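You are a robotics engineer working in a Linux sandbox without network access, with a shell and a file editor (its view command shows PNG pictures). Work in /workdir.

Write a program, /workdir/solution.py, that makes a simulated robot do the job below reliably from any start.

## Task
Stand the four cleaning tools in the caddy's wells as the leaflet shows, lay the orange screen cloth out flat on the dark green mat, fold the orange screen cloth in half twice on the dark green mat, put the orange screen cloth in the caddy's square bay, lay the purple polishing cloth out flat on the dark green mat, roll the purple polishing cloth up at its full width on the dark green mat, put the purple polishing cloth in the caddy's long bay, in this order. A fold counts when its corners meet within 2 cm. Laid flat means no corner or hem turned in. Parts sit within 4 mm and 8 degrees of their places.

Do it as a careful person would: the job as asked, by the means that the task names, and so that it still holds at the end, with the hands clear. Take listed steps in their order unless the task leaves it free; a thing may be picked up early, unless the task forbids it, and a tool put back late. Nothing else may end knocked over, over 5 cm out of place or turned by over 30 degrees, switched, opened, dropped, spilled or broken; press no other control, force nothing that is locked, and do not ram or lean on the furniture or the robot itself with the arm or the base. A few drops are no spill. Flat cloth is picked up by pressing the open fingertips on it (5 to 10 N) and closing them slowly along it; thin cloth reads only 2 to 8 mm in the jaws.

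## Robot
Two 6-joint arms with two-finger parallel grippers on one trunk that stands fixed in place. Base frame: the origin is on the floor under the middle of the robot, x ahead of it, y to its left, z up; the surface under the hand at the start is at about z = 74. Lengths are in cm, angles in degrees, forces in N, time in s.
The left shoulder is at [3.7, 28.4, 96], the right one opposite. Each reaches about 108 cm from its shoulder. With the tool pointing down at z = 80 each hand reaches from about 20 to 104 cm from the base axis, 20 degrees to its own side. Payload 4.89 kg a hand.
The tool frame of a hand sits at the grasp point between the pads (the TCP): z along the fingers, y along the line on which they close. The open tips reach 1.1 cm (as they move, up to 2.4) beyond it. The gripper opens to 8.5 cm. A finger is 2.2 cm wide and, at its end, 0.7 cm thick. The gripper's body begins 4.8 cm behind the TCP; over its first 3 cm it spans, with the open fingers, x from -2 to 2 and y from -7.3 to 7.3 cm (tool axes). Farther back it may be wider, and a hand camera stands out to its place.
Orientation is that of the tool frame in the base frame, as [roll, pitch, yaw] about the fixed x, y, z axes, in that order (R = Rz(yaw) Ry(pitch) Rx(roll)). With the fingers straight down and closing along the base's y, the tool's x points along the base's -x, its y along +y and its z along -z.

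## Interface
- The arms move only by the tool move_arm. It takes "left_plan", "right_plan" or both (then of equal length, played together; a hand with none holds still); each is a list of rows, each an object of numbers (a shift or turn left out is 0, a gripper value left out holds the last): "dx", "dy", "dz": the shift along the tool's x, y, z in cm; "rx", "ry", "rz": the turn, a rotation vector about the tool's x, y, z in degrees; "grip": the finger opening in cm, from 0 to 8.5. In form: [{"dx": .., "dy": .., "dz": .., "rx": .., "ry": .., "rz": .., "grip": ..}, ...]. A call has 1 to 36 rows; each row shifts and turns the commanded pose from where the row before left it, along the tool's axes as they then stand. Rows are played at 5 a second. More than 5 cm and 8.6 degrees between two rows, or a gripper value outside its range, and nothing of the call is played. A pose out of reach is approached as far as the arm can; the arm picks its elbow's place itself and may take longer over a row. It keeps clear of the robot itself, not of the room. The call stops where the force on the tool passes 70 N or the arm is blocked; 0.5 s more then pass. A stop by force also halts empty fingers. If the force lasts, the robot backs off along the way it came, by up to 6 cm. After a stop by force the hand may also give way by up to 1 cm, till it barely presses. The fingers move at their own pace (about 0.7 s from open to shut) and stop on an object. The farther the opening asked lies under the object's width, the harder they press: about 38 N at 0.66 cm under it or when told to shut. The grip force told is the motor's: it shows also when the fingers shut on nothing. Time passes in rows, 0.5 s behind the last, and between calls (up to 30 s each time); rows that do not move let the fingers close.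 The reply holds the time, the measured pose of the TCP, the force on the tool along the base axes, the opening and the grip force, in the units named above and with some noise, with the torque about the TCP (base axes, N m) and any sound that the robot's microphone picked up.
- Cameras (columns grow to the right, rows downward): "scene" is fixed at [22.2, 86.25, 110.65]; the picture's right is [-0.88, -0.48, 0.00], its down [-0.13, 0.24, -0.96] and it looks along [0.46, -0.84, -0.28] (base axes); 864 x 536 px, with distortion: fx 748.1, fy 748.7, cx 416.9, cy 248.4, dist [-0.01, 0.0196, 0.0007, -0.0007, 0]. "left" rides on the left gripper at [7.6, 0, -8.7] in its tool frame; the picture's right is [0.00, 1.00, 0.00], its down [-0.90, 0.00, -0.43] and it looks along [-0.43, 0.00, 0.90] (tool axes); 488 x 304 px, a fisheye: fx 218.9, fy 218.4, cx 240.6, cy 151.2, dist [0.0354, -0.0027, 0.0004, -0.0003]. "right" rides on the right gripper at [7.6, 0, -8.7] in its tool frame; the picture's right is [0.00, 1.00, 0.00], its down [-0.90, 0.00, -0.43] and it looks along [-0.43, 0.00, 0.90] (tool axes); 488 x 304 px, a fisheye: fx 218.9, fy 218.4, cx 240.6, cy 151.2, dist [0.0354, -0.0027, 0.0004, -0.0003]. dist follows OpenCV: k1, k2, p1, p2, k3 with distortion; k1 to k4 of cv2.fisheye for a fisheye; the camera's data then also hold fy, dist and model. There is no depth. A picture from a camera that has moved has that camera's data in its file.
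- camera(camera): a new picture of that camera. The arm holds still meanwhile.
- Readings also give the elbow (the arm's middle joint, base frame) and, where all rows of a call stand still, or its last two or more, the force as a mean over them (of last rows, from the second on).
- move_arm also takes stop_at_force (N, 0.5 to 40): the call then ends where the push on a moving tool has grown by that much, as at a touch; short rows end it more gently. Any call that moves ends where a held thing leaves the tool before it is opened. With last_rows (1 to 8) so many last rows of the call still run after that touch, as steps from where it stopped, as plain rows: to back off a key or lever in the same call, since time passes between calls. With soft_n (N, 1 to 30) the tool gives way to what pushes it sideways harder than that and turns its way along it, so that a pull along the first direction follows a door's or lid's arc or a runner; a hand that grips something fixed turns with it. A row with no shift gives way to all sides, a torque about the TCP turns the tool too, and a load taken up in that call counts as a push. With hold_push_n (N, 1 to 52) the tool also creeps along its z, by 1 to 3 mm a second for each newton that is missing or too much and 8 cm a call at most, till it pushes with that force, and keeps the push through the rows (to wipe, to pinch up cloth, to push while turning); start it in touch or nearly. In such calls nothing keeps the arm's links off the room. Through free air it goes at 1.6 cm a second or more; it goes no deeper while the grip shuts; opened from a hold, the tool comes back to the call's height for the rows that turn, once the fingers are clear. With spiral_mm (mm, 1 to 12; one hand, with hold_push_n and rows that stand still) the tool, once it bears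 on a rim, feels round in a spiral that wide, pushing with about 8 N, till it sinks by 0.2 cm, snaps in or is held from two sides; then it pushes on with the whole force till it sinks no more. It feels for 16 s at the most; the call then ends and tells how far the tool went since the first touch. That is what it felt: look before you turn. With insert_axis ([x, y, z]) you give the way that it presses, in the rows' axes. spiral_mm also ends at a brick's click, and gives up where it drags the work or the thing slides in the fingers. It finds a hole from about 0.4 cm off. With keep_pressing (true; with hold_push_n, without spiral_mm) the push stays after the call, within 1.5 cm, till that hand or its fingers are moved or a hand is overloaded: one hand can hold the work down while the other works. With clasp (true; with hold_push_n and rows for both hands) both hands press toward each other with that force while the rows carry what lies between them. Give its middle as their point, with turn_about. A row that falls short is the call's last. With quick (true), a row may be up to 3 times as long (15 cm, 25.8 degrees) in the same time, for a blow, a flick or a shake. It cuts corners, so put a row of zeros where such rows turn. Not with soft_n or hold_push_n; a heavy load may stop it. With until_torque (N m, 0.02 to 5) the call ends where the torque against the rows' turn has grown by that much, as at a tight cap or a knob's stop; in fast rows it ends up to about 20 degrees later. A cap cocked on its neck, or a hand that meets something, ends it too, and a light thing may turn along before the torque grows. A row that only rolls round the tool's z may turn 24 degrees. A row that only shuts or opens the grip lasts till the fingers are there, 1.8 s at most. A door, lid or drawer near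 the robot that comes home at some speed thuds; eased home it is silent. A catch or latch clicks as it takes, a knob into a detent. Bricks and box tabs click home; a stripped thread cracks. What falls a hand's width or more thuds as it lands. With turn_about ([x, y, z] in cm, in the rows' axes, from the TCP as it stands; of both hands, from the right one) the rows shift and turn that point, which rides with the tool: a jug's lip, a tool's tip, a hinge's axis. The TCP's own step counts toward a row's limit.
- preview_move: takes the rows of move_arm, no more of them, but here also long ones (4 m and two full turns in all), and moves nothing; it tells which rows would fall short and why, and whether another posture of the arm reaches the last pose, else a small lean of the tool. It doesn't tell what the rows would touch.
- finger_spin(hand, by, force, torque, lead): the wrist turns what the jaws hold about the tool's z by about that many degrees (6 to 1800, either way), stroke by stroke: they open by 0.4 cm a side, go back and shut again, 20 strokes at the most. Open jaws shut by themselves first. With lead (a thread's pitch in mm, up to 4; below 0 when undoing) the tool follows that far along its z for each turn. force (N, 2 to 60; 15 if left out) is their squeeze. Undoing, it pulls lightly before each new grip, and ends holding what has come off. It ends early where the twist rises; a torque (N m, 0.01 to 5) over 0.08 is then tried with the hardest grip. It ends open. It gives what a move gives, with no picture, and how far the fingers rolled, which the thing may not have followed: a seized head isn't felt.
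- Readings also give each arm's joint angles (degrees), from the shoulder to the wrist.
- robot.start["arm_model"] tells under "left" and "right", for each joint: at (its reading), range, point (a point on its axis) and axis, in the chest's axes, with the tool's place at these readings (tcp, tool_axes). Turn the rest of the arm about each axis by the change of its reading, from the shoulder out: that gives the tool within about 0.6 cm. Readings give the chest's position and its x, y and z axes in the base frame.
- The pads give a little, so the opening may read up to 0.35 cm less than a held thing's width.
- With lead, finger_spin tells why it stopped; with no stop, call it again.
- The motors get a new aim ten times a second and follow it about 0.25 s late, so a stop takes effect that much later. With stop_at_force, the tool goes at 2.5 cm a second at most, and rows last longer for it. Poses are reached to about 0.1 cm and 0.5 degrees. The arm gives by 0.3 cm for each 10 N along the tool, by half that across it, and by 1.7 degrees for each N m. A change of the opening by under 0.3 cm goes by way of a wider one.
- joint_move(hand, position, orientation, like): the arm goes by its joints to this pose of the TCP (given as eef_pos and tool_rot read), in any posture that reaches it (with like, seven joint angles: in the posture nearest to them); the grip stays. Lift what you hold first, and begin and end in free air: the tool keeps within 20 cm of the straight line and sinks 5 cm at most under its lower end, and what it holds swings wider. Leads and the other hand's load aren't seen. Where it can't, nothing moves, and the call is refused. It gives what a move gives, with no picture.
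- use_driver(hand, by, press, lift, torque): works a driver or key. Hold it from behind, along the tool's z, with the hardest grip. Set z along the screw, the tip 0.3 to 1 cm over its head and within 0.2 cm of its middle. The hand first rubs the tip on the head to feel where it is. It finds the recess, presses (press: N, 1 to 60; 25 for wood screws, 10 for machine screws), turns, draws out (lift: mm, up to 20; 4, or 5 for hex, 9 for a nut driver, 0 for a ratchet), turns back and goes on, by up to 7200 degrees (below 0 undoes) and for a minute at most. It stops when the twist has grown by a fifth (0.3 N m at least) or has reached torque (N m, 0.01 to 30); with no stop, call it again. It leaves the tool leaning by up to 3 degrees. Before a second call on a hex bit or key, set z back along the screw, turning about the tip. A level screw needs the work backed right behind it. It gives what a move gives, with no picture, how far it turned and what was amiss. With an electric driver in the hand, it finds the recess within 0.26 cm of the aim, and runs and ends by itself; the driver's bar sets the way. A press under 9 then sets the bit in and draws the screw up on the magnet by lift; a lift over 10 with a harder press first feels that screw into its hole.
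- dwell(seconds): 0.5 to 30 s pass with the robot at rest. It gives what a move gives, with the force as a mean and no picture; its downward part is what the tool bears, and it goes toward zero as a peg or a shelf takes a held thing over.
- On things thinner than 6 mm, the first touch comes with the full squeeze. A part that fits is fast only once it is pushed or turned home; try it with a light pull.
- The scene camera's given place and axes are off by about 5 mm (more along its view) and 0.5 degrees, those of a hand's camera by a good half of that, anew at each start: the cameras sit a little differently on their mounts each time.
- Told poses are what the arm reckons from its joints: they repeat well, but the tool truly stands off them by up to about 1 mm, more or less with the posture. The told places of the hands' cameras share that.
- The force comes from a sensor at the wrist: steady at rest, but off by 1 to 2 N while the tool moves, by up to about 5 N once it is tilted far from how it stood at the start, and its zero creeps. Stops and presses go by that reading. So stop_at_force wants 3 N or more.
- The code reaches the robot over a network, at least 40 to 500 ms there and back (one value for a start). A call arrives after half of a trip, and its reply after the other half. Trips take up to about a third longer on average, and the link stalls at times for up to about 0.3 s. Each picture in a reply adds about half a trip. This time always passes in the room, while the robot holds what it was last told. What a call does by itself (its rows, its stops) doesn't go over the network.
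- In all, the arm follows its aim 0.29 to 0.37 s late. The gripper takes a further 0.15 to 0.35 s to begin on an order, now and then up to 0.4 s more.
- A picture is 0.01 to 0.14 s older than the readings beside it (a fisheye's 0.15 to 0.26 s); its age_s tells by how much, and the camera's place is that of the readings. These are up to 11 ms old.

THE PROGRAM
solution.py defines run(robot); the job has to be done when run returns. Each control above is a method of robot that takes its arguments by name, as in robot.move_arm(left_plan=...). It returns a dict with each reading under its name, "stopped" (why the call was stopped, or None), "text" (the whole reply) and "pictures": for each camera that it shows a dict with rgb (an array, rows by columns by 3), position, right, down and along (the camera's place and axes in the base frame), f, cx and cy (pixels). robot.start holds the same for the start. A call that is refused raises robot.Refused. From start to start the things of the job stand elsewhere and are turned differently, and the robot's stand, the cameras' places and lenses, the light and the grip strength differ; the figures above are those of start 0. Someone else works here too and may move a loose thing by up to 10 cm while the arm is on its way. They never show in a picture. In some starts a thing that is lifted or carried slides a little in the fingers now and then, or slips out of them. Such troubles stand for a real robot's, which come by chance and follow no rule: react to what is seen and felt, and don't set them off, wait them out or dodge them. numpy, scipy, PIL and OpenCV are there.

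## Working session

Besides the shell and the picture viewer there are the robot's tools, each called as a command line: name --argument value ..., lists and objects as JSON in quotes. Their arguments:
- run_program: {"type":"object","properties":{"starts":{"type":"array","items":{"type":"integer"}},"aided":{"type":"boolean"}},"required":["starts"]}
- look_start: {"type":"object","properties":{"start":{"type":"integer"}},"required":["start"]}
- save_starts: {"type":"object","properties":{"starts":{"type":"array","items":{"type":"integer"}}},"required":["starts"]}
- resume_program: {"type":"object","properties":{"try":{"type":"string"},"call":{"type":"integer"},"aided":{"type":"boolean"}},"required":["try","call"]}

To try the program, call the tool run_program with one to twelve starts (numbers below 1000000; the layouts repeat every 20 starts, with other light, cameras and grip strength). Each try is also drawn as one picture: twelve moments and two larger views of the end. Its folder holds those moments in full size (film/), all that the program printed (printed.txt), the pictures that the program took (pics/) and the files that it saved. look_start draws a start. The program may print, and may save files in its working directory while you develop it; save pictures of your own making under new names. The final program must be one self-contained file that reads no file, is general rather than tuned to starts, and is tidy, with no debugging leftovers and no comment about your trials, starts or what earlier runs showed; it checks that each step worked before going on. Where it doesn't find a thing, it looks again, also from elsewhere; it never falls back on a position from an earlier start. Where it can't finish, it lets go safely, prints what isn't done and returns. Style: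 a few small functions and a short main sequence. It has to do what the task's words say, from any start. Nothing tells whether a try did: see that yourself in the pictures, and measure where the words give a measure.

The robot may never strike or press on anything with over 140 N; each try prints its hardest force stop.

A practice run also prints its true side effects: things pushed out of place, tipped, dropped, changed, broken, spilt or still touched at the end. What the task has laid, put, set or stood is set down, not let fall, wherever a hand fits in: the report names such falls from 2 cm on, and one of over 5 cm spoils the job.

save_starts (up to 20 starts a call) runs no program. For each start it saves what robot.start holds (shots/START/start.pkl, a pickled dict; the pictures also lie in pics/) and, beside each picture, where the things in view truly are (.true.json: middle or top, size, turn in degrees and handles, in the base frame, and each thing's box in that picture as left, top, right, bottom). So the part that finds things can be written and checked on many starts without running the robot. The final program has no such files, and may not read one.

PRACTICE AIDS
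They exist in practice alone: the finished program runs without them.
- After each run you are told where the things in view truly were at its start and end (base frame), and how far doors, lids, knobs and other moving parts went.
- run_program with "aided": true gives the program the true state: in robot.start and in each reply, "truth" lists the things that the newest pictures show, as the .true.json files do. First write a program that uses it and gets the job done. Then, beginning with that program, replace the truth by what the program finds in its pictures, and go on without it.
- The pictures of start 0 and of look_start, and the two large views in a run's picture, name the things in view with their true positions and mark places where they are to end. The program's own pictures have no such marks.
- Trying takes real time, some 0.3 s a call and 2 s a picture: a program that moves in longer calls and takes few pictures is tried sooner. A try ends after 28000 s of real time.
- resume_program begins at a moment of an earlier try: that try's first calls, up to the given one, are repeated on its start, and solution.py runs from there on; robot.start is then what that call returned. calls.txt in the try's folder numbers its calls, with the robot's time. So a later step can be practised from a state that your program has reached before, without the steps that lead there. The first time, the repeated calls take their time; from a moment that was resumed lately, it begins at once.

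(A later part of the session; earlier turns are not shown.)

```bash
cd /workdir && cat src/30_caddy.py src/40_tools.py
```

```text
# ---------------------------------------------------------------- finding the caddy and the tools

CADDY_SIZE = np.array([25.9, 30.7])         # over the middles of its rims
RIM, WELL_RIM, FLOOR = TABLE + 2.7, TABLE + 3.4, TABLE + 0.4
DIVIDERS = [((4.55, -14.5), (4.55, 14.5)), ((-12.2, 2.55), (3.8, 2.55))]
Bay = namedtuple("Bay", "middle size")
SQUARE_BAY, LONG_BAY = Bay((-4.2, -6.4), (17.2, 17.6)), Bay((8.75, 0.0), (8.1, 30.4))

# A tool's parts are turned shapes: a colour and (height, radius) pairs. It is held at the height hold.
Tool = namedtuple("Tool", "name colour parts hold width well")
TOOLS = [                                   # in the leaflet's order, with the wells that it shows
    Tool("swab tube", (218, 18, 0.3, 1.0, 0.2),
         [("white", [(0, 1.25), (7, 1.25)]), ("own", [(7, 1.32), (8.3, 1.32), (8.5, 1.15)])],
         7.3, 2.65, (-6.2, 5.4)),
    Tool("screen cleaner bottle", (179, 17, 0.35, 1.0, 0.18),
         [("own", [(0, 1.55), (0.4, 1.75), (3.6, 1.75)]), ("white", [(3.6, 1.77), (7.8, 1.77)]),
          ("own", [(7.8, 1.75), (8.3, 1.7), (9.2, 1.05), (9.5, 1.0)]), ("white", [(9.5, 1.1), (12.4, 1.1)])],
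         8.3, 3.5, (-10.0, 12.4)),
    Tool("keyboard brush", (47, 6, 0.6, 1.0, 0.25),
         [("own", [(0, 0.8), (0.3, 0.87), (7.2, 0.87)]), ("metal", [(7.2, 0.87), (8.7, 0.87)]),
          ("dark", [(8.7, 0.9), (11.4, 1.18), (12.1, 0.8)])],
         10.8, 2.3, (2.0, 5.4)),
    Tool("air blower", (10, 7, 0.6, 1.0, 0.15),
         [("own", [(0, 1.5), (0.7, 1.9), (2, 2.2), (3.5, 2.28), (5, 2.15), (6.3, 1.85), (7.4, 1.35), (8, 0.8)]),
          ("dark", [(8, 0.62), (12.6, 0.3)])],
         8.2, 3.9, (-2.0, 11.8)),
]
Stance = namedtuple("Stance", "foot axis")


def climb(score, start, steps, rounds=6):
    """The arguments near start for which score is highest, and that score."""
    best, steps = np.array(start, float), np.array(steps, float)
    top = score(best)
    for _ in range(rounds):
        for _ in range(8):
            before = top
            for step in np.vstack([np.diag(steps), -np.diag(steps)]):
                value = score(best + step)
                if value > top:
                    best, top = best + step, value
            if top == before:
                break
        steps /= 2
    return best, top


def grid(centre, half, step):
    marks = np.arange(-half, half + step / 2, step)
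    return np.asarray(centre)[:2] + np.stack(np.meshgrid(marks, marks, indexing="ij"), -1)


def rim_marks():
    points, normals = outline(CADDY_SIZE, 0.7)
    inner = [np.linspace(a, b, int(dist(a, b) / 0.4)) for a, b in DIVIDERS]
    across = [np.tile(turned(unit(line[-1] - line[0]), 90), (len(line), 1)) for line in inner]
    return np.vstack([points, *inner]), np.vstack([normals, *across])


def fit_rims(view, caddy):
    """The caddy's frame fitted to the bright lines of its rims, and the share of them that was found."""
    points, normals = rim_marks()
    for reach in (12, 8, 6):
        lines = view.across(at(placed(caddy, points), RIM), turned(normals, caddy.yaw), reach)
        ridge = -ndimage.gaussian_filter1d(sample(view.rgb[..., 2], lines), 4.5, 1, order=2)[:, 12:-12]
        seen = sample(view.free, lines).min(1) > 0.9
        good = seen & (ridge.max(1) > 0.1)
        if good.sum() < 40:
            return caddy, 0.0
        found = view.on_plane(lines[np.arange(len(lines)), ridge.argmax(1) + 12][good], RIM)
        fit = least_squares(lambda p: np.sum((within(Frame(p[:2], p[2]), found) - points[good]) * normals[good], 1),
                            [*caddy.centre, caddy.yaw], loss="cauchy", f_scale=reach ** 2 / 500)
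        caddy = Frame(fit.x[:2], wrap(fit.x[2]))
    return caddy, np.sum(abs(fit.fun) < 0.13) / seen.sum()


def spot_caddy(view, near):
    """The caddy's frame, if the view shows it within some 20 cm of a place."""
    places = grid(near, 45, 0.5)
    greyness = view.colour(0, 180, 0, 0.2, 0.12, 0.8) * 1.0 - wooden(view)
    greyness = sample(greyness, view.pixels(at(places, RIM - 0.5)))
    guesses = []
    for yaw in range(0, 180, 3):
        beyond = (abs(turned(grid((0, 0), 23, 0.5), -yaw)) - CADDY_SIZE / 2).max(-1)
        pattern = np.select([beyond < 0.2, beyond < 2.5], [1.0, -1.5]).astype(np.float32)
        _, score, _, (column, row) = cv2.minMaxLoc(cv2.matchTemplate(greyness, pattern, cv2.TM_CCORR))
        guesses.append((score, Frame(places[row + 46, column + 46], yaw)))
    guess = max(guesses, key=lambda g: g[0])[1]
    caddy, share = max((fit_rims(view, Frame(guess.centre, guess.yaw + turn)) for turn in (0, 180)), key=lambda f: f[1])
    return caddy if share > 0.6 else None


def rings(profile, stance):
    side = unit(np.cross(stance.axis, [0.36, 0.48, 0.8]))
    ring = heading(np.arange(0, 360, 15)).T @ [side, np.cross(stance.axis, side)]
    return np.vstack([stance.foot + height * stance.axis + radius * ring for height, radius in profile])


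def length(tool):
    return tool.parts[-1][1][-1][0]


class Likeness:
    """Tells how well a tool in a given stance explains the colours round one place in some views."""

    def __init__(self, tool, views, place):
        self.tool, self.crops = tool, []
        for view in views:
            middle, half = view.pixels(place), int(11 * view.focal[0] / max(dist(place, view.eye), 16))
            zoom = 70 / half
            pixels = middle + grid((0, 0), 70, 1)[..., ::-1] / zoom
            kinds = {"own": view.colour(*tool.colour), "white": view.colour(0, 180, 0, 0.25, 0.5),
                     "dark": view.colour(0, 180, 0, 0.35, 0, 0.4) & ~green(view),
                     "metal": view.free & ~green(view) & ~wooden(view), "free": view.free}
            self.crops.append((view, middle, zoom, {kind: sample(mask, pixels) for kind, mask in kinds.items()}))

    def __call__(self, stance):
        shared, either, plain, plain_area = 0.0, 1.0, 0.0, 1.0
        for view, middle, zoom, masks in self.crops:
            eye_height = (view.eye - stance.foot) @ stance.axis
            own = np.zeros(masks["own"].shape, np.uint8)
            for kind, profile in sorted(self.tool.parts, key=lambda part: -abs(part[1][0][0] - eye_height)):
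                corners = (view.pixels(rings(profile, stance)) - middle) * zoom + 70
                hull = cv2.convexHull((corners * 16).astype(np.int32))
                cv2.fillConvexPoly(own, hull, int(kind == "own"), shift=4)
                if kind != "own":
                    part = cv2.fillConvexPoly(np.zeros_like(own), hull, 1, shift=4) > 0
                    plain, plain_area = plain + masks[kind][part].sum(), plain_area + masks["free"][part].sum()
            both = masks["own"][own > 0].sum()
            shared, either = shared + both, either + masks["free"][own > 0].sum() + masks["own"].sum() - both
        return 0.9 * shared / either + 0.1 * plain / plain_area


def standing(xy, z=TABLE):
    return Stance(at(xy, z), UP)


def girth(tool):
    return max(radius for _, radius in tool.parts[0][1])


def lying(tool, xy, direction):
    """The stance of a tool on its side, with the middle of its coloured part over xy."""
    axis = at(heading(direction), 0)
    return Stance(at(xy, TABLE + girth(tool)) - axis * colour_height(tool), axis)


def colour_height(tool):
    return np.mean([[p[0][0], p[-1][0]] for kind, p in tool.parts if kind == "own"][-1])


def blobs(view, tool):
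    """The middles of the largest patches of a tool's colour."""
    _, _, stats, middles = cv2.connectedComponentsWithStats(view.colour(*tool.colour).astype(np.uint8))
    return [middles[k] for k in np.argsort(-stats[:, 4])[1:4] if stats[k, 4] >= 12]


def spot_standing(tool, views):
    """The likeliest stance of a tool upright on the table, and how well it fits."""
    guesses = [view.on_plane(blob, TABLE + colour_height(tool)) for view in views for blob in blobs(view, tool)]
    tests = [(Likeness(tool, views, at(xy, TABLE + 6)), xy) for xy in guesses]
    if not tests:
        return None, 0.0
    likeness, xy = max(tests, key=lambda test: test[0](standing(test[1])))
    xy, score = climb(lambda p: likeness(standing(p)), xy, [0.5, 0.5], 5)
    return standing(xy), score


def spot_lying(tool, views):
    """The likeliest stance of a tool on its side, and how well it fits."""
    fits = [(None, 0.0)]
    for xy in [view.on_plane(blob, TABLE + girth(tool)) for view in views for blob in blobs(view, tool)]:
        likeness = Likeness(tool, views, at(xy, TABLE + 1))
        direction = max(range(0, 360, 20), key=lambda d: likeness(lying(tool, xy, d)))
        if likeness(lying(tool, xy, direction)) > 0.2:
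            for way in (direction, direction + 180):
                best, score = climb(lambda p: likeness(lying(tool, p[:2], p[2])), [*xy, way], [0.4, 0.4, 8], 4)
                fits.append((lying(tool, best[:2], best[2]), score))
    return max(fits, key=lambda fit: fit[1])


def spot_tool(tool, views):
    """A tool's stance, upright or fallen, or None."""
    stance, score = spot_standing(tool, views)
    if score < 0.7:
        stance, score = max((stance, score + 0.05), spot_lying(tool, views), key=lambda fit: fit[1])
    return stance if score > 0.4 else None


def above(tool, height):
    """The tool without what lies under a height."""
    kind, profile = tool.parts[0]
    cut = [(height, np.interp(height, *zip(*profile)))] + [ring for ring in profile if ring[0] > height]
    return tool._replace(parts=[(kind, cut), *tool.parts[1:]])


def crispness(tool, views, stance):
    """How sharply the colours change across the outline of the tool's two upper parts."""
    total = 0.0
    for view in views:
        for _, profile in tool.parts[-2:]:
            hull = cv2.convexHull(view.pixels(rings(profile, stance)).astype(np.float32))[:, 0]
            sides = np.roll(hull, -1, 0) - hull
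            lengths = np.linalg.norm(sides, axis=1) + 1e-6
            points = hull + np.linspace(0.1, 0.9, 5)[:, None, None] * sides
            out = turned(sides, 90) / lengths[:, None]
            change = dist(sample(view.rgb, points + out), sample(view.rgb, points - out))
            total += np.sum(np.sqrt(change + 10) * sample(view.free, points) * lengths) / lengths.sum()
    return total


def sharpened(tool, views, stance):
    xy, _ = climb(lambda p: crispness(tool, views, standing(p, stance.foot[2])), stance.foot[:2], [0.06, 0.06], 3)
    return standing(xy, stance.foot[2])


# ---------------------------------------------------------------- looking round

def arm_margins(hand, pos, rot):
    """How much farther the arm could stretch at this pose, and how far it keeps off the wall."""
    axes = rot.as_matrix()
    wrist = pos - 24.2 * axes[:, 2] - at(BASE[hand], 96)
    azimuth = bearing(wrist) + SIDE[hand] * np.degrees(np.arcsin(12.3 / max(np.hypot(*wrist[:2]), 13)))
    sideways = at(heading(azimuth + 90), 0)
    link = unit(np.cross(axes[:, 2], sideways))
    forearm = wrist - sideways * (wrist @ sideways) - 10 * link
    stretch = -10.0 if link @ axes[:, 0] > 0.97 else 81.0 - np.linalg.norm(forearm)      # the last joint has an end
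    return stretch, min(forearm[1] + BASE[hand][1], wrist[1] + BASE[hand][1], pos[1]) - 6.3 - ROOM["wall"]


def spare_reach(hand, pos, rot):
    return min(arm_margins(hand, pos, rot))


def retreat(hand, pos, rot):
    """The level direction in which a pose gets easier to reach."""
    return (unit(BASE[hand] - pos[:2]), heading(90))[np.argmin(arm_margins(hand, pos, rot))]


def reachable(hand, pos, rot):
    """The pose, drawn back as far as it takes to reach it."""
    pos = np.array(pos, float)
    for _ in range(40):
        if spare_reach(hand, pos, rot) > 1:
            break
        pos[:2] += retreat(hand, pos, rot)
    return Pose(pos, rot)


def travel(rig, goals, height=TRAVEL):
    """Takes hands up, across and down to their poses."""
    paths = {}
    for hand, goal in goals.items():
        start = rig.pos(hand)
        paths[hand] = [Pose(at(start, max(start[2], height))),
                       Pose(at(goal.pos, max(goal.pos[2], height)), goal.rot, goal.grip), Pose(goal.pos)]
    return rig.move(paths)


def resting(hand, mat):
    return Pose(at(mat.centre + [-8, 42 * SIDE[hand]], TABLE + 30), facing(), OPEN)


def look_from(rig, hand, xy, height, yaw=0.0, lean=10.0):
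    travel(rig, {hand: reachable(hand, at(xy, TABLE + height), facing(yaw, lean))._replace(grip=OPEN)})
    return rig.look(hand)


def survey(rig):
    """Finds the mat and trues the hand cameras on its edges. Gives its frame and the views taken."""
    rough = None
    for fallback in ((62, 0), (50, -12), (75, 12), (50, 12), (75, -12)):
        seen = np.vstack([view.patch(largest(green(view))) for view in map(rig.look, HANDS)])
        middle = np.percentile(seen, [2, 98], axis=0).mean(0) if len(seen) > 2000 else np.array(fallback, float)
        travel(rig, {"left": resting("left", Frame(middle, 0)),
                     "right": Pose(at(middle - [0, 8], TABLE + 38), facing(0, 10), OPEN)})
        views = {hand: [rig.look(hand)] for hand in HANDS}
        rough = spot_mat(views["right"][0])
        if rough:
            break
    if not rough:
        raise Failed("the mat was not found")
    for x, y, height, yaw, lean in ((-9, 19, 22, -25, 0), (12, 20, 23, 35, 15), (0, 28, 26, -75, 5)):
        travel(rig, {h: reachable(h, at(rough[0].centre + [x, y * SIDE[h]], TABLE + height), facing(yaw * SIDE[h], lean))
                     for h in HANDS})
        for hand in HANDS:
            views[hand].append(rig.look(hand))
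    rig.mount, mat, _ = calibrate(views, *rough)
    ROOM["wall"] = mat.centre[1] - TO_WALL
    return mat, views["right"] + views["left"]


def find_caddy(rig, near):
    """The caddy's frame, from a view of the right hand straight over it."""
    for shift in ((0, 0), (0, 0), (-12, 0), (12, 0), (0, -15), (0, 15)):
        caddy = spot_caddy(look_from(rig, "right", np.add(near, shift), 26), np.add(near, shift))
        if caddy and dist(caddy.centre, np.add(near, shift)) > 8:
            caddy = spot_caddy(look_from(rig, "right", caddy.centre, 26), caddy.centre)
        if caddy:
            return caddy
    raise Failed("the caddy was not found")


# ---------------------------------------------------------------- standing the tools in their wells

CARRY = 14.3                 # a carried tool's foot is this high over the table, above the other tools


def hand_balls(opening):
    """Balls (x, y, z, radius in the tool frame) that enclose the fingers, the gripper and its camera."""
    half, tip = opening / 2, tip_reach(opening)
    fingers = [(0, half + 0.6, tip - 1.2, 1.2), (0, half + 0.8, tip - 3, 1.4), (0, half + 1.8, -2.8, 1.9),
               (0, half / 2 + 3.4, -6.5, 2.1)]
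    return np.array(fingers + [(x, -y, z, r) for x, y, z, r in fingers]
                    + [(0, 0, -11, 4.3), (0, 0, -16, 4.5), (0, 0, -22, 5.5), (8.3, 0, -10.2, 2.8)])


def tool_balls(tool, stance):
    return np.array([(*(stance.foot + height * stance.axis), radius) for _, profile in tool.parts
                     for height, radius in [*profile, np.mean(profile, 0)]])


def caddy_balls(caddy):
    rims, wells = (placed(caddy, places) for places in (rim_marks()[0], [tool.well for tool in TOOLS]))
    return np.vstack([np.insert(at(rims, RIM - 0.3), 3, 0.3, 1), np.insert(at(wells, WELL_RIM - 2), 3, 2.0, 1)])


def clearance(pose, obstacles):
    """The gap between the hand at a pose and the nearest of some balls."""
    balls = hand_balls(pose.grip)
    middles = pose.pos + pose.rot.apply(balls[:, :3])
    return np.min(dist(middles[:, None], obstacles[:, :3]) - balls[:, 3:] - obstacles[:, 3], initial=9.0)


def best_turn(hand, point, rot, opening, obstacles):
    """The roomiest way to hold the hand, turned about the vertical, at a point and above it; and its merit."""
    def merit(turn):
        pose = Pose(point, Rotation.from_euler("z", turn, degrees=True) * rot, opening)
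        room = min(clearance(pose._replace(pos=point + UP * rise), obstacles) for rise in (0, 3))
        reach = min(spare_reach(hand, point + UP * rise, pose.rot) for rise in (0, CARRY))
        yaw = abs(lean_and_yaw(pose.rot)[3])
        return min(room, 2.0) + 2 * min(reach, 0) - yaw / 200 - 9 * (yaw > 150), pose
    return max(map(merit, range(0, 360, 10)), key=lambda option: option[0])


def plan_grasp(tool, stance, well, obstacles):
    """The right hand's pose to take a standing tool: upright if reach allows, else leaning."""
    options = []
    for lean in (0, -12, -24, -36, -45):
        merit, pose = best_turn("right", stance.foot + UP * tool.hold, facing(0, lean), tool.width + 2.4, obstacles)
        onward, _ = best_turn("right", at(well, FLOOR + tool.hold), pose.rot, tool.width + 1.2, obstacles)
        options.append((min(merit, onward) + lean / 30, pose))
    return max(options, key=lambda option: option[0])[1]


def holding(held, rot, foot):
    """The hand's pose that brings the foot of the held tool to a point."""
    return Pose(foot - rot.apply(held.foot), rot)


def let_go(rig, hand, opening):
    rig.grip(hand, opening, rows=3)
    rig.move({hand: reachable(hand, at(rig.pos(hand), max(rig.pos(hand)[2], TABLE + 17)), rig.rot(hand))})


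def lift_tool(rig, tool, stance, grasp):
    """Comes down on a tool, grips and lifts it. Gives its stance in the tool frame, or None."""
    over = grasp.pos + UP * (length(tool) + 2.8 - tool.hold if stance.axis[2] else 7)
    travel(rig, {"right": grasp._replace(pos=over)}, TABLE + 16.5)
    rig.move({"right": grasp}, stop_at_force=5)
    miss = dist(rig.pos("right"), grasp.pos)
    if miss < (0.8 if stance.axis[2] else 4.5):
        if miss > 0.4:                      # the fingertips met something, such as the caddy under a fallen tool
            rig.move({"right": Pose(rig.pos("right") + UP * 0.6)})
        rig.grip("right", min(tool.width, 2 * girth(tool)) - 1.2, rows=4)
        back = rig.rot("right").inv()
        held = Stance(back.apply(stance.foot - rig.pos("right")) * [1, 0, 1], back.apply(stance.axis))
        say(rig, 'width', rig.width("right"))  #DEV
        if abs(rig.width("right") - tool.width) < 0.9:
            high = reachable("right", grasp.pos + UP * CARRY, grasp.rot)
            if not rig.move({"right": [Pose(grasp.pos + UP), high]}, speed=15):
                return held
    let_go(rig, "right", grasp.grip)
    return None


def after_sliding(rig, view, tool, held):
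    """The held tool's stance in the tool frame as the hand's camera shows it, or None if it is gone."""
    pos, rot = rig.pos("right"), rig.rot("right")
    likeness = Likeness(tool, [view], pos)
    score, slide = max((likeness(Stance(pos + rot.apply(held.foot - s * held.axis), rot.apply(held.axis))), s)
                       for s in np.arange(-1, 6, 0.2))
    say(rig, 'slide', float(slide), float(score)) if abs(slide) > 0.5 or score < 0.55 else 0  #DEV
    if score < 0.25:
        return None
    return held._replace(foot=held.foot - slide * held.axis) if slide > 0.7 else held


def take_tool(rig, tool, stance, well, obstacles):
    """Looks closely at a standing tool from two places and takes it, unless it has moved."""
    grasp = plan_grasp(tool, stance, well, obstacles)
    sideways = grasp.rot.apply([0, 1, 0])
    over = at(grasp.pos, TABLE + 16.5)
    aside = over + at(turned(sideways[:2], -90), 0) * 5 + sideways * np.copysign(7, sideways @ (rig.pos("right") - over))
    views = []
    for place in (aside, over):
        travel(rig, {"right": reachable("right", place, grasp.rot)._replace(grip=OPEN)}, TABLE + 16.5)
        views.append(rig.look("right"))
    (seen, score), (last, _) = spot_standing(tool, views), spot_standing(tool, views[1:])
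    if score < 0.35 or not last or max(dist(seen.foot, stance.foot), 3 * dist(seen.foot, last.foot)) > 2:
        say(rig, 'moved?', float(score), seen and seen.foot, last and last.foot)  #DEV
        return None
    stance = sharpened(tool, views, seen)
    say(rig, tool.name, float(score), terr(rig, tool.name, stance.foot))  #DEV
    return lift_tool(rig, tool, stance, grasp._replace(pos=stance.foot + UP * tool.hold))


def insert_tool(rig, tool, held, caddy, obstacles):
    """Carries the held tool to its well and lowers it in. Gives the caddy's frame as last seen."""
    for _ in range(4):
        seat = at(placed(caddy, tool.well), FLOOR + tool.hold)
        rot = best_turn("right", seat, rig.rot("right"), tool.width + 1.2, obstacles)[1].rot
        rot = Rotation.align_vectors([UP], [rot.apply(held.axis)])[0] * rot
        held = after_sliding(rig, rig.look("right"), tool, held)
        if not held or travel(rig, {"right": reachable("right", *holding(held, rot, at(caddy.centre, TABLE + CARRY))[:2])},
                              TABLE + CARRY - rot.apply(held.foot)[2]):
            break
        view = rig.look("right")
        caddy, held = spot_caddy(view, caddy.centre) or caddy, after_sliding(rig, view, tool, held)
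        well = placed(caddy, tool.well)
        if not held or rig.move({"right": [holding(held, rot, at(well, z)) for z in (TABLE + CARRY, WELL_RIM + 3)]}):
            break
        again, share = fit_rims(rig.look("right"), caddy)
        say(rig, 'over well', placed(again, tool.well) - well, float(share), terr(rig, tool.name, well))  #DEV
        if share > 0.4 and dist(placed(again, tool.well), well) < 0.4:
            mouth, bottom = (holding(held, rot, at(well, z)) for z in (WELL_RIM + 0.5, FLOOR - 0.5))
            rig.move({"right": [mouth, bottom]}, speed=2.2, stop_at_force=4)
            say(rig, 'down', rig.pos("right") - bottom.pos)  #DEV
            if rig.pos("right")[2] > bottom.pos[2] + 0.85 and rig.width("right") > tool.width - 0.9:
                rig.still("right", 3, hold_push_n=8, spiral_mm=4, insert_axis=rot.inv().apply(-UP).tolist())
                say(rig, 'spiral', rig.pos("right") - bottom.pos)  #DEV
            break
    else:
        set_tool_down(rig, tool, held, rig.rot("right"), standing(placed(caddy, SQUARE_BAY.middle), FLOOR))
    let_go(rig, "right", tool.width + 1.2)
    return caddy


def seated(rig, tool, caddy):
    """Looks whether a tool stands on the floor of its well. Gives that and the caddy's frame."""
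    for yaw in (0, 60, -60):
        view = look_from(rig, "right", placed(caddy, tool.well) - heading(yaw) * 3, 19, yaw, 0)
        caddy = spot_caddy(view, caddy.centre) or caddy
        well = placed(caddy, tool.well)
        likeness = Likeness(above(tool, WELL_RIM - FLOOR), [view], at(well, FLOOR + 7))
        score, rise = max((likeness(standing(well, FLOOR + z)), z) for z in (0, 1.5, 3))
        say(rig, 'seated', float(score), rise, terr(rig, tool.name, well))  #DEV
        if score > 0.3 and rise == 0:
            return True, caddy
    return False, caddy


def set_tool_down(rig, tool, held, rot, stance):
    pose = holding(held, rot, stance.foot)
    if not travel(rig, {"right": Pose(pose.pos + UP * 3, rot)}):
        rig.move({"right": Pose(pose.pos - UP * 3, rot)}, speed=2, stop_at_force=4)
    let_go(rig, "right", 2 * girth(tool) + 2.5)


def raise_fallen(rig, tool, stance, mat, caddy, obstacles):
    """Stands a fallen tool up on a free spot; if it lies badly for that, lays it down better first."""
    spots = grid(mat.centre - [4, 4], 10, 2).reshape(-1, 2)
    spot = max(spots, key=lambda p: min(dist(p, obstacles[:, :2]).min(), 17) - dist(p, BASE["right"]) / 20)
    direction, opening = bearing(stance.axis), 2 * girth(tool) + 2.6
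    grasp = Pose(at(stance.foot + stance.axis * (5 if girth(tool) > 2 else 6.5), TABLE + 2.7), facing(direction, 45), opening)
    easy = min(spare_reach("right", grasp.pos + UP * rise, grasp.rot) for rise in (0, CARRY)) > 0
    obstacles = np.vstack([obstacles, caddy_balls(caddy)])
    if easy and abs(direction) < 150 and clearance(grasp, obstacles) > 0.5:
        rot, goal = best_turn("right", at(spot, TABLE + 7), facing(0, -45), opening, obstacles)[1].rot, standing(spot)
    else:
        tries = [Pose(at(stance.foot + stance.axis * along, TABLE + 2.6), facing(wrap(direction, 180)), opening + more)
                 for along, more in CHANCE.uniform((1.5, -1), (6.5, 1.3), (6, 2))]
        grasp = max(tries, key=lambda pose: clearance(pose, obstacles))
        rot, goal = facing(wrap(direction, 180) - direction - 115), lying(tool, spot, -115)
    say(rig, 'fallen', tool.name, stance.foot, float(direction), goal.axis, terr(rig, tool.name, stance.foot + stance.axis * length(tool) / 2))  #DEV
    held = lift_tool(rig, tool, stance, grasp)
    if held:
        set_tool_down(rig, tool, held, rot, goal)


def find_tool(rig, tool, mat, near):
    """A tool's stance, from pairs of views: round where it was, then over the rest of the table."""
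    for place in (near, *(mat.centre + shift for shift in ((0, -22), (0, -50), (0, 5), (18, -8)))):
        stance = None
        for _ in range(2):
            stance = spot_tool(tool, [look_from(rig, "right", place[:2] + [2, side], 22) for side in (-7, 7)])
            if not stance or dist(stance.foot[:2], place[:2]) < 13:
                break
            place = stance.foot
        if stance:
            return stance
    raise Failed(f"the {tool.name} was not found")


def stand_tools(rig, mat, caddy, views):
    """Stands each tool in its well, in the leaflet's order. Gives the caddy's frame."""
    stances = {tool.name: spot_tool(tool, views) or find_tool(rig, tool, mat, mat.centre) for tool in TOOLS}
    for tool in TOOLS:
        for _ in range(8):
            stance = stances[tool.name]
            obstacles = np.vstack([tool_balls(t, stances[t.name]) for t in TOOLS if t is not tool])
            if stance.axis[2] == 0:
                raise_fallen(rig, tool, stance, mat, caddy, obstacles)
            elif held := take_tool(rig, tool, stance, placed(caddy, tool.well), obstacles):
                done, caddy = seated(rig, tool, insert_tool(rig, tool, held, caddy, obstacles))
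                if done:
                    stances[tool.name] = standing(placed(caddy, tool.well), FLOOR)
                    break
            stances[tool.name] = find_tool(rig, tool, mat, rig.pos("right"))
        else:
            raise Failed(f"the {tool.name} does not stand in its well")
    return caddy
```

```bash
cd /workdir; cat lc.py; cat st.py; cat t1.py
```

```text
import sys,re
from dev import *
S=lib()
# lc.py RUN : per cycle: variant, pinch widths, corner offsets by layer
f=lambda v:'('+','.join(f'{x:.1f}' for x in v)+')'
for run in sorted(glob.glob(f'runs/{sys.argv[1]}_*'),key=lambda d:int(d.split('start')[1])):
  L={l['n']:l for l in looks(run)}; var='';pin=''
  for line in open(run+'/log.txt'):
    m=re.match(r'\[(\d+)s/\d+ p(\d+)\] (.*)',line)
    if not m: continue
    n=int(m[2])-1; r=m[3]
    if r.startswith('VAR'): var=eval(r[4:])
    if r.startswith('pinched'): pin=r[8:]
    t=tru(L[n]).get(S.ORANGE.name) if n in L else None
    if not t: continue
    K=np.array(t['own_corners'])
    if r.startswith('FLAT'): c=K.mean(0); order=[int(np.argmax((K-c)[:,:2]@d)) for d in ((-1,1),(1,1),(1,-1),(-1,-1))]
    tag=(r.split()+[''])[1] if r.startswith(('ACT','SNAP')) else ''
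    if tag in sys.argv[2].split(','):
        K=K[order]
        if S.dist(K[0],K[2])>20: print(run[-7:],n,var,'f1 L',f(K[0]-K[1]),'R',f(K[3]-K[2]))
        elif K[:,1].mean()>-25 and tag!='over': print('    ',n,tag,pin if tag=='hang2' else '',f(K[0]-[*c[:2],74]),'|',*[f(K[i]-K[0]) for i in (1,2,3)])
        elif 'over' in sys.argv[2]:
            cad=S.Frame(*pickle.load(open(run+'/state.pkl','rb'))[2]); mid=S.placed(cad,S.SQUARE_BAY.middle)
            if tag=='over': yaw=min((cad.yaw+t for t in (0,90,180,270)),key=lambda a:S.heading(a)@(K.mean(0)[:2]-mid))+90
            K=np.c_[S.turned(K[:,:2]-mid,-yaw),K[:,2]-74.4]
            print('    ',n,tag,(var['stow']+pin) if tag=='over' else '',f(K[0]),'|',*[f(K[i]-K[0]) for i in (1,2,3)],round(t['top_z']-74.4,1) if tag=='bay' else '')
import pickle,sys,numpy as np
o=''
for a in sys.argv[1:]:
    m,mat,c=pickle.load(open(f'runs/{a}/state.pkl','rb'))
    o+=f"STATE[{a.split('start')[1]}]="+repr(({h:v.tolist() for h,v in m.items()},(mat[0].tolist(),float(mat[1])),(c[0].tolist(),float(c[1]))))+'\n'
open('src/state.py','w').write(o)
from dev import *
from fake import Fake
import itertools
S=lib('solution.py'); S.log=lambda *a:print(*a[2:4],end=' | ') if a[1] in('ACT','tail','FELT') or 'SHORT' in a[0] else 0
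S.snap=S.peek=lambda *a:0; S.FOLD_SLACK[0]=99
def new(k):
    rig,mat,cad=S.resume(Fake(),k); rig.caddy=cad; return rig,mat,cad
def sp(rig): print('reach',round(min(S.spare_reach(h,p,r) for h,p,r,g in rig.robot.trace),1),'t',round(rig.robot.t))
L=looks('runs/013_start8'); rig,mat,cad=new(8); it=iter([35,37,37,39,39,39,39,41,42,43,46,47,48,48,48]+[48]*50)
S.Rig.look=lambda self,h: None if h=='scene' else view(S,L[next(it)])
P=S.lay_flat(rig,S.ORANGE,mat,mat.centre+[-7,30]); sp(rig)
L=looks('runs/030_start10'); it=iter([40]*9); rig,mat,cad=new(8); Q=S.spot_cloth(rig.look('left'),S.ORANGE,S.Frame(np.array([55,0]),0))[0]
for k in range(4): S.repair(rig,Q,S.spread_corners(Q,S.ORANGE.size),k,S.ORANGE,mat)
sp(rig)
L=looks('runs/030_start11')
it=iter([43,56,65,65,65]+[65]*50); rig,mat,cad=new(11); P=S.fold_twice(rig,S.spot_cloth(rig.look('left'),S.ORANGE,mat)[0],mat); sp(rig)
b=S.box_of(P); S.corners_meet(rig,'left',b,b[3]); ib=S.in_bay; S.in_bay=lambda *a:P-P.mean(0)
for k,v in zip((0,8,11),'FGK'):
    rig,_,cad=new(k); S.VAR['stow']=v; S.stow_packet(rig,P,cad,mat); S.unstow(rig,mat); sp(rig)
S.in_bay=ib
S.stow_roll(rig,P,cad,mat); S.fetch(rig,P-P.mean(0)+S.placed(cad,S.SQUARE_BAY.middle),mat); S.clear_hands(rig,mat); sp(rig)
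for d in (0,170): S.raise_fallen(rig,S.TOOLS[2],S.lying(S.TOOLS[2],cad.centre,d),mat,cad,S.standing_tools(cad)[:3]); sp(rig)
L=looks('runs/013_start0'); it=iter([52]*60); rig,mat,cad=new(0)
S.roll_up(rig,S.find_cloth(rig,S.PURPLE,mat,mat.centre),mat); sp(rig)
```

```bash
cd /workdir && cat ly.py | head -30; python3 ly.py 035 set,pat | head -90; for s in 13 18 19 0 8; do echo $s; grep -n "ACT folded" runs/036_start$s/log.txt | head -1; done
```

```text
import sys,re
from dev import *
S=lib()
# ly.py RUN : corners by layer relative to the bottom corner, through fold 1, fold 2, pats and bay
for run in sorted(glob.glob(f'runs/{sys.argv[1]}_*'),key=lambda d:int(d.split('start')[1])):
  A={}
  for m in re.finditer(r'p(\d+)\] (?:(?:ACT|SNAP) (\S+)|(FLAT))',open(run+'/log.txt').read()): A[int(m[1])-1]=m[2] or m[3]
  order=None
  for l in looks(run):
    t=tru(l).get(S.ORANGE.name); tag=A.get(l['n'])
    if not t or l['cloth']!=S.ORANGE.name: continue
    K=np.array(t['own_corners'])
    if tag=='FLAT':
        c=K.mean(0); order=[int(np.argmax((K-c)[:,:2]@d)) for d in ((-1,1),(1,1),(1,-1),(-1,-1))]; print('--',run[-7:],l['n']); NL=K[order[0]]
    if order and tag in sys.argv[2].split(','):
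        K=K[order]; f=lambda v:'('+','.join(f'{x:.1f}' for x in v)+')'
        if S.dist(K[0],K[2])>20: print('  ',tag,'L',f(K[1]-K[0]),'R',f(K[2]-K[3]))
        else: print('  ',tag,'moved',f(K[0]-NL) if tag!='bay' else '',*[f(K[i]-K[0]) for i in (1,2,3)])
-- _start1 66
   set moved (3.3,0.4,0.8) (0.7,-0.3,-1.0) (0.4,-0.6,0.7) (0.2,0.0,0.2)
   pat moved (3.3,0.5,0.2) (0.6,-0.4,-0.4) (0.1,0.2,0.6) (0.0,0.3,0.2)
   pat moved (3.3,0.5,0.2) (0.6,-0.4,-0.4) (0.1,0.2,0.6) (0.0,0.3,0.2)
-- _start1 87
   set moved (0.9,0.7,0.0) (4.5,1.2,0.0) (0.2,-16.9,1.2) (0.7,-0.2,0.8)
   pat moved (1.0,0.7,0.0) (4.5,1.2,0.0) (0.0,-15.9,1.0) (0.9,0.8,0.7)
   pat moved (0.8,0.7,0.0) (4.7,1.2,0.0) (0.2,-15.9,1.0) (1.0,0.9,0.6)
-- _start1 101
   set L (-1.0,3.4,-1.1) R (-2.5,0.0,-0.3)
   set L (-1.0,3.4,-1.1) R (-1.2,-0.2,-1.8)
   set L (-1.0,3.4,-1.1) R (-1.4,0.0,-1.8)
-- _start2 43
   set L (0.8,-0.7,-1.1) R (-0.1,0.7,0.2)
   set moved (-1.8,0.6,-1.6) (-0.6,-0.5,0.0) (0.4,0.5,2.3) (-0.8,-17.5,0.0)
   pat moved (-1.8,0.6,-1.6) (-0.6,-0.3,0.0) (2.5,4.6,1.4) (-0.8,-12.9,0.0)
   pat moved (-1.8,0.6,-1.6) (-0.5,-0.2,0.0) (2.4,4.8,1.1) (-0.8,-12.9,0.0)
-- _start2 60
   set L (2.0,-0.3,1.9) R (-1.1,-0.6,-0.5)
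   set moved (-1.2,-0.1,-0.1) (-0.8,0.3,0.3) (-1.7,0.0,1.6) (1.8,-0.8,1.1)
   pat moved (-1.2,-0.1,-0.2) (-0.9,0.4,0.2) (-1.7,0.0,1.6) (1.5,0.1,0.7)
   pat moved (-1.2,-0.1,-0.2) (-0.9,0.5,0.2) (-1.9,0.3,1.1) (1.6,0.2,0.6)
   pat L (24.6,3.5,1.5) R (25.7,1.6,0.0)
-- _start2 87
   set L (1.9,0.7,1.7) R (0.0,1.6,0.4)
   set moved (0.0,-0.3,0.0) (0.4,1.0,0.6) (1.1,0.4,1.7) (1.3,0.0,2.0)
   pat moved (0.0,-0.3,0.0) (0.4,1.0,0.5) (0.9,0.6,1.4) (1.2,1.0,1.8)
   pat moved (0.0,-0.2,0.0) (0.4,0.9,0.4) (0.8,0.7,1.1) (1.2,1.6,1.5)
-- _start3 64
   set moved (3.3,-0.2,-0.1) (0.4,0.0,-0.1) (0.1,-0.4,2.2) (0.1,0.2,0.1)
   pat moved (3.3,-0.1,0.2) (0.4,-0.1,-0.4) (-0.3,2.4,-0.2) (-0.9,1.7,-0.4)
   pat moved (3.3,-0.1,0.0) (0.3,-0.1,-0.2) (-0.4,2.4,-0.2) (-0.9,1.9,-0.2)
-- _start4 45
   set L (1.8,-0.1,1.7) R (0.0,0.2,1.3)
   set moved (-0.6,0.2,-0.1) (0.4,0.1,0.9) (1.6,-0.2,1.0) (-3.6,-17.7,0.2)
   pat moved (-0.6,0.2,-0.1) (0.2,0.1,0.3) (1.2,1.1,0.2) (-5.3,-12.7,0.2)
   pat moved (-0.6,0.2,-0.1) (0.2,0.1,0.3) (1.2,1.2,0.2) (-5.3,-12.7,0.2)
-- _start4 67
   set L (-2.0,-0.8,1.7) R (2.7,1.6,2.2)
   set L (-3.4,-0.6,1.1) R (-2.4,0.4,0.6)
   set moved (1.1,0.6,-0.9) (-3.6,-0.4,0.9) (-3.0,-0.7,1.1) (-0.8,-1.5,1.5)
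   pat moved (1.1,0.6,-0.9) (-3.7,-0.4,0.7) (-3.3,-0.6,0.7) (-1.3,-0.9,1.2)
   pat moved (1.6,1.7,-0.9) (-3.8,0.4,0.1) (-3.0,0.5,0.1) (-1.2,-0.4,0.8)
-- _start4 100
   set L (0.4,-0.1,1.4) R (1.9,0.1,1.9)
   set moved (0.0,0.1,0.0) (-0.3,0.2,0.3) (0.3,0.5,0.9) (0.2,-0.8,2.8)
   pat moved (0.0,0.1,0.0) (-0.3,0.3,0.3) (0.0,0.5,0.4) (-0.3,0.0,1.4)
   pat moved (0.0,0.1,0.0) (-0.3,0.3,0.3) (-0.1,0.5,0.4) (-0.3,0.0,1.3)
-- _start5 45
   set moved (2.9,-0.4,0.0) (0.4,0.7,0.0) (1.0,0.9,1.8) (0.6,1.4,1.3)
   pat moved (3.0,-0.2,0.0) (0.3,0.5,0.0) (0.0,2.7,0.8) (0.3,2.9,0.9)
   pat moved (3.0,-0.2,0.0) (0.3,0.5,0.0) (0.0,2.9,1.0) (0.3,3.0,0.8)
-- _start6 47
   set L (-2.0,-1.7,0.5) R (0.1,-0.5,0.2)
   set L (-2.8,-1.9,0.2) R (-0.5,-1.0,-0.1)
   set moved (0.9,0.3,0.0) (-2.9,-1.5,0.0) (-2.8,1.1,1.4) (-3.0,-1.5,0.3)
   pat moved (0.9,0.3,0.0) (-2.9,-1.5,0.0) (-3.3,1.3,1.2) (-3.5,-1.7,0.2)
   pat moved (0.9,0.3,0.0) (-2.9,-1.5,0.0) (-3.5,1.5,0.8) (-3.6,-1.7,0.2)
-- _start6 73
   set L (1.4,-0.8,2.2) R (0.7,0.4,1.2)
   set moved (-1.1,-0.2,0.0) (0.0,0.1,0.7) (-0.2,0.0,1.9) (0.2,-0.7,2.3)
   pat moved (-1.1,-0.1,0.0) (-0.1,0.1,0.4) (-0.1,1.1,0.8) (0.2,1.3,0.9)
   pat moved (-1.1,-0.1,0.0) (-0.1,0.1,0.3) (-0.1,1.2,0.6) (0.1,1.3,0.8)
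-- _start7 52
   set moved (2.9,-0.5,0.0) (1.1,0.7,0.0) (1.6,-2.2,2.1) (1.0,2.1,0.0)
   pat moved (2.9,-0.4,0.0) (1.1,0.6,0.0) (1.5,-0.3,2.3) (0.3,2.3,0.2)
   pat moved (2.9,-0.4,0.0) (1.1,0.6,0.0) (0.7,0.1,2.0) (0.3,2.3,0.0)
-- _start7 74
   set moved (3.3,0.9,-0.9) (0.2,1.2,0.0) (0.8,-0.1,1.0) (-0.1,1.4,0.1)
   pat moved (3.2,1.1,-0.9) (0.3,1.0,-0.1) (0.9,2.7,0.2) (-0.4,1.4,-0.2)
   pat moved (3.2,1.3,-1.0) (0.3,0.8,0.1) (1.0,2.6,-0.1) (-0.4,1.5,-0.1)
-- _start8 42
   set L (1.8,-0.1,1.9) R (0.8,0.5,1.4)
   set moved (-1.6,-0.3,0.0) (-0.9,-0.4,1.4) (-0.8,-0.2,1.8) (-1.8,-17.7,0.0)
   pat moved (-1.6,-0.3,0.0) (-0.5,-0.2,1.6) (1.6,5.0,0.2) (-1.9,-13.4,0.0)
   pat moved (-1.6,-0.3,0.0) (-0.6,-0.2,1.6) (1.6,5.0,0.2) (-1.9,-13.4,0.0)
-- _start8 71
   set L (0.6,0.3,0.9) R (-0.1,0.0,0.2)
   set moved (-1.2,0.2,-0.5) (-0.4,-0.1,0.3) (-0.4,0.8,1.1) (-0.1,0.1,1.3)
   pat moved (-1.2,0.2,-0.6) (-0.4,0.0,0.3) (-0.6,0.8,1.0) (-0.8,0.5,1.1)
   pat moved (-1.2,0.2,-0.7) (-0.4,0.0,0.2) (-1.4,1.8,0.3) (-2.0,1.1,0.4)
-- _start9 84
   set moved (3.5,0.3,0.2) (0.0,0.9,-0.5) (0.7,0.1,1.6) (0.6,1.4,1.0)
   pat moved (3.4,0.5,0.0) (0.1,0.7,-0.3) (0.6,2.8,0.8) (0.6,3.0,-0.1)
   pat moved (3.4,0.6,0.0) (0.1,0.6,-0.3) (0.7,2.9,0.4) (0.6,2.9,-0.3)
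-- start10 44
   set L (-0.1,-0.4,0.6) R (1.4,-0.2,2.0)
   set moved (0.3,0.2,0.0) (-0.2,-0.2,0.3) (0.0,-0.1,0.4) (1.6,-1.6,2.4)
   pat moved (0.3,0.2,0.0) (-0.3,-0.2,0.3) (-0.5,0.0,0.5) (1.1,0.3,2.1)
   pat moved (0.3,0.2,0.0) (-0.3,-0.2,0.3) (-0.6,0.1,0.4) (0.7,0.5,1.9)
13
51:[490s/720 p48] ACT folded [13.7, 27.11] [0.33, 0.19, 0.53, 0.54] TF [ 0.5  0.9 26.  26.4 26.5 26.9] top 1.2
18
47:[415s/621 p49] ACT folded [13.49, 27.1] [0.31, 0.39, 0.45, 0.4] TF [ 0.7  1.  25.3 25.9 26.3 26.9] top 1.3
19
41:[436s/536 p45] ACT folded [13.68, 26.95] [0.3, 0.31, 0.66, 0.58] TF [ 0.5  0.7 26.4 26.4 26.8 26.9] top 1.4
0
50:[461s/615 p46] ACT folded [13.72, 27.77] [0.54, 0.62, 1.62, 0.83] TF [ 1.7  2.8 24.9 25.7 26.4 27.1] top 2.4
8grep: runs/036_start8/log.txt: No such file or directory
```

```bash
cd /workdir && for p in "18 41[3-6]" "19 43[4-7]" "13 4(8[89]|9[01])"; do set -- $p; grep -E " $2\.[0-9]" runs/036_start$1/calls.txt | cut -c1-90; echo; done; head -3 runs/036_start18/calls.txt | cut -c1-200; python3 lc.py 036 folded,hang2 | grep -A3 -E "start1[389]" | head -40
```

```text
205 414.3 s move_arm
206 415.4 s dwell
207 415.5 s camera

184 434.0 s move_arm
185 435.5 s dwell
186 436.0 s camera

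207 488.5 s move_arm
208 489.8 s dwell
209 490.0 s camera

1 1.1 s dwell
2 1.2 s camera
3 1.4 s camera
start13 47 {'open': 7, 'tilt': 45, 'stow': 'F'} f1 L (0.3,-0.4,0.2) R (0.7,0.5,0.3)
     48 hang2 [0.43] [0.39] (-5.6,1.3,1.5) | (-0.5,-0.8,-0.6) (0.7,-2.7,-0.9) (1.2,-3.8,0.7)
     49 folded  (-6.4,-4.3,0.5) | (0.0,-0.6,0.2) (0.7,-0.9,1.0) (1.7,0.1,1.1)
start13 82 {'open': 5, 'tilt': 45, 'stow': 'G'} f1 L (-0.2,0.4,1.1) R (-0.3,0.2,0.5)
     83 hang2 [0.89] [0.19] (-5.6,3.7,2.4) | (1.4,-3.4,-1.7) (-0.7,-3.2,-1.5) (-1.2,-5.0,0.4)
     84 folded  (-4.9,-4.8,0.1) | (2.0,-1.8,0.2) (-0.7,-1.6,0.0) (-1.4,0.1,0.4)
start15 77 {'open': 7, 'tilt': 0, 'stow': 'F'} f1 L (-1.0,-0.9,1.0) R (-0.2,-0.5,0.3)
--
start18 48 {'open': 5, 'tilt': 0, 'stow': 'F'} f1 L (-0.2,-1.0,0.0) R (-0.2,-0.6,0.2)
     49 hang2 [0.33] [0.21] (-6.0,1.5,2.2) | (0.2,0.0,-1.4) (1.4,-2.7,-1.5) (0.0,-4.3,0.1)
     50 folded  (-6.1,-4.6,0.1) | (0.6,-1.9,0.0) (1.3,-2.2,0.3) (-0.3,-0.6,1.2)
start18 97 {'open': 7, 'tilt': 0, 'stow': 'F'} f1 L (-0.4,-1.1,0.9) R (0.4,0.9,0.2)
     98 hang2 [0.29] [0.17] (-5.5,2.8,1.9) | (0.5,0.5,-1.6) (0.0,-4.7,-1.8) (-0.7,-2.8,-0.1)
     99 folded  (-6.1,-4.1,0.1) | (0.8,-2.0,0.2) (0.8,-2.6,0.1) (-0.5,-0.4,0.0)
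start19 44 {'open': 7, 'tilt': 0, 'stow': 'F'} f1 L (-0.2,-0.4,0.1) R (0.3,-0.1,0.6)
     45 hang2 [0.41] [0.27] (-6.2,2.4,1.3) | (0.2,-0.4,-0.5) (-0.5,-2.6,-0.2) (-0.5,-3.1,0.2)
     46 folded  (-7.0,-3.2,0.1) | (0.6,-1.0,0.1) (0.2,-1.3,0.7) (0.5,-1.0,1.3)
start19 62 {'open': 5, 'tilt': 0, 'stow': 'G'} f1 L (-0.3,0.1,0.3) R (-0.4,0.5,0.1)
     63 hang2 [0.41] [0.22] (-6.4,2.6,3.4) | (4.6,3.4,-3.3) (6.0,-3.3,-3.3) (0.7,-4.8,-1.1)
     64 folded  (-7.2,-2.6,0.1) | (6.2,-6.5,0.3) (8.9,-3.8,0.4) (2.3,-2.8,0.0)
start19 78 {'open': 7, 'tilt': 45, 'stow': 'G'} f1 L (-0.8,-0.4,-0.6) R (-0.2,-0.9,0.6)
     79 hang2 [0.29] [0.22] (-4.7,2.8,1.3) | (-0.5,-0.2,-0.7) (-0.4,-5.5,-0.4) (-2.4,-4.5,0.4)
     80 folded  (-6.3,-4.7,0.2) | (0.8,-2.0,-0.1) (1.3,-2.6,0.6) (-0.7,-0.6,0.9)
```

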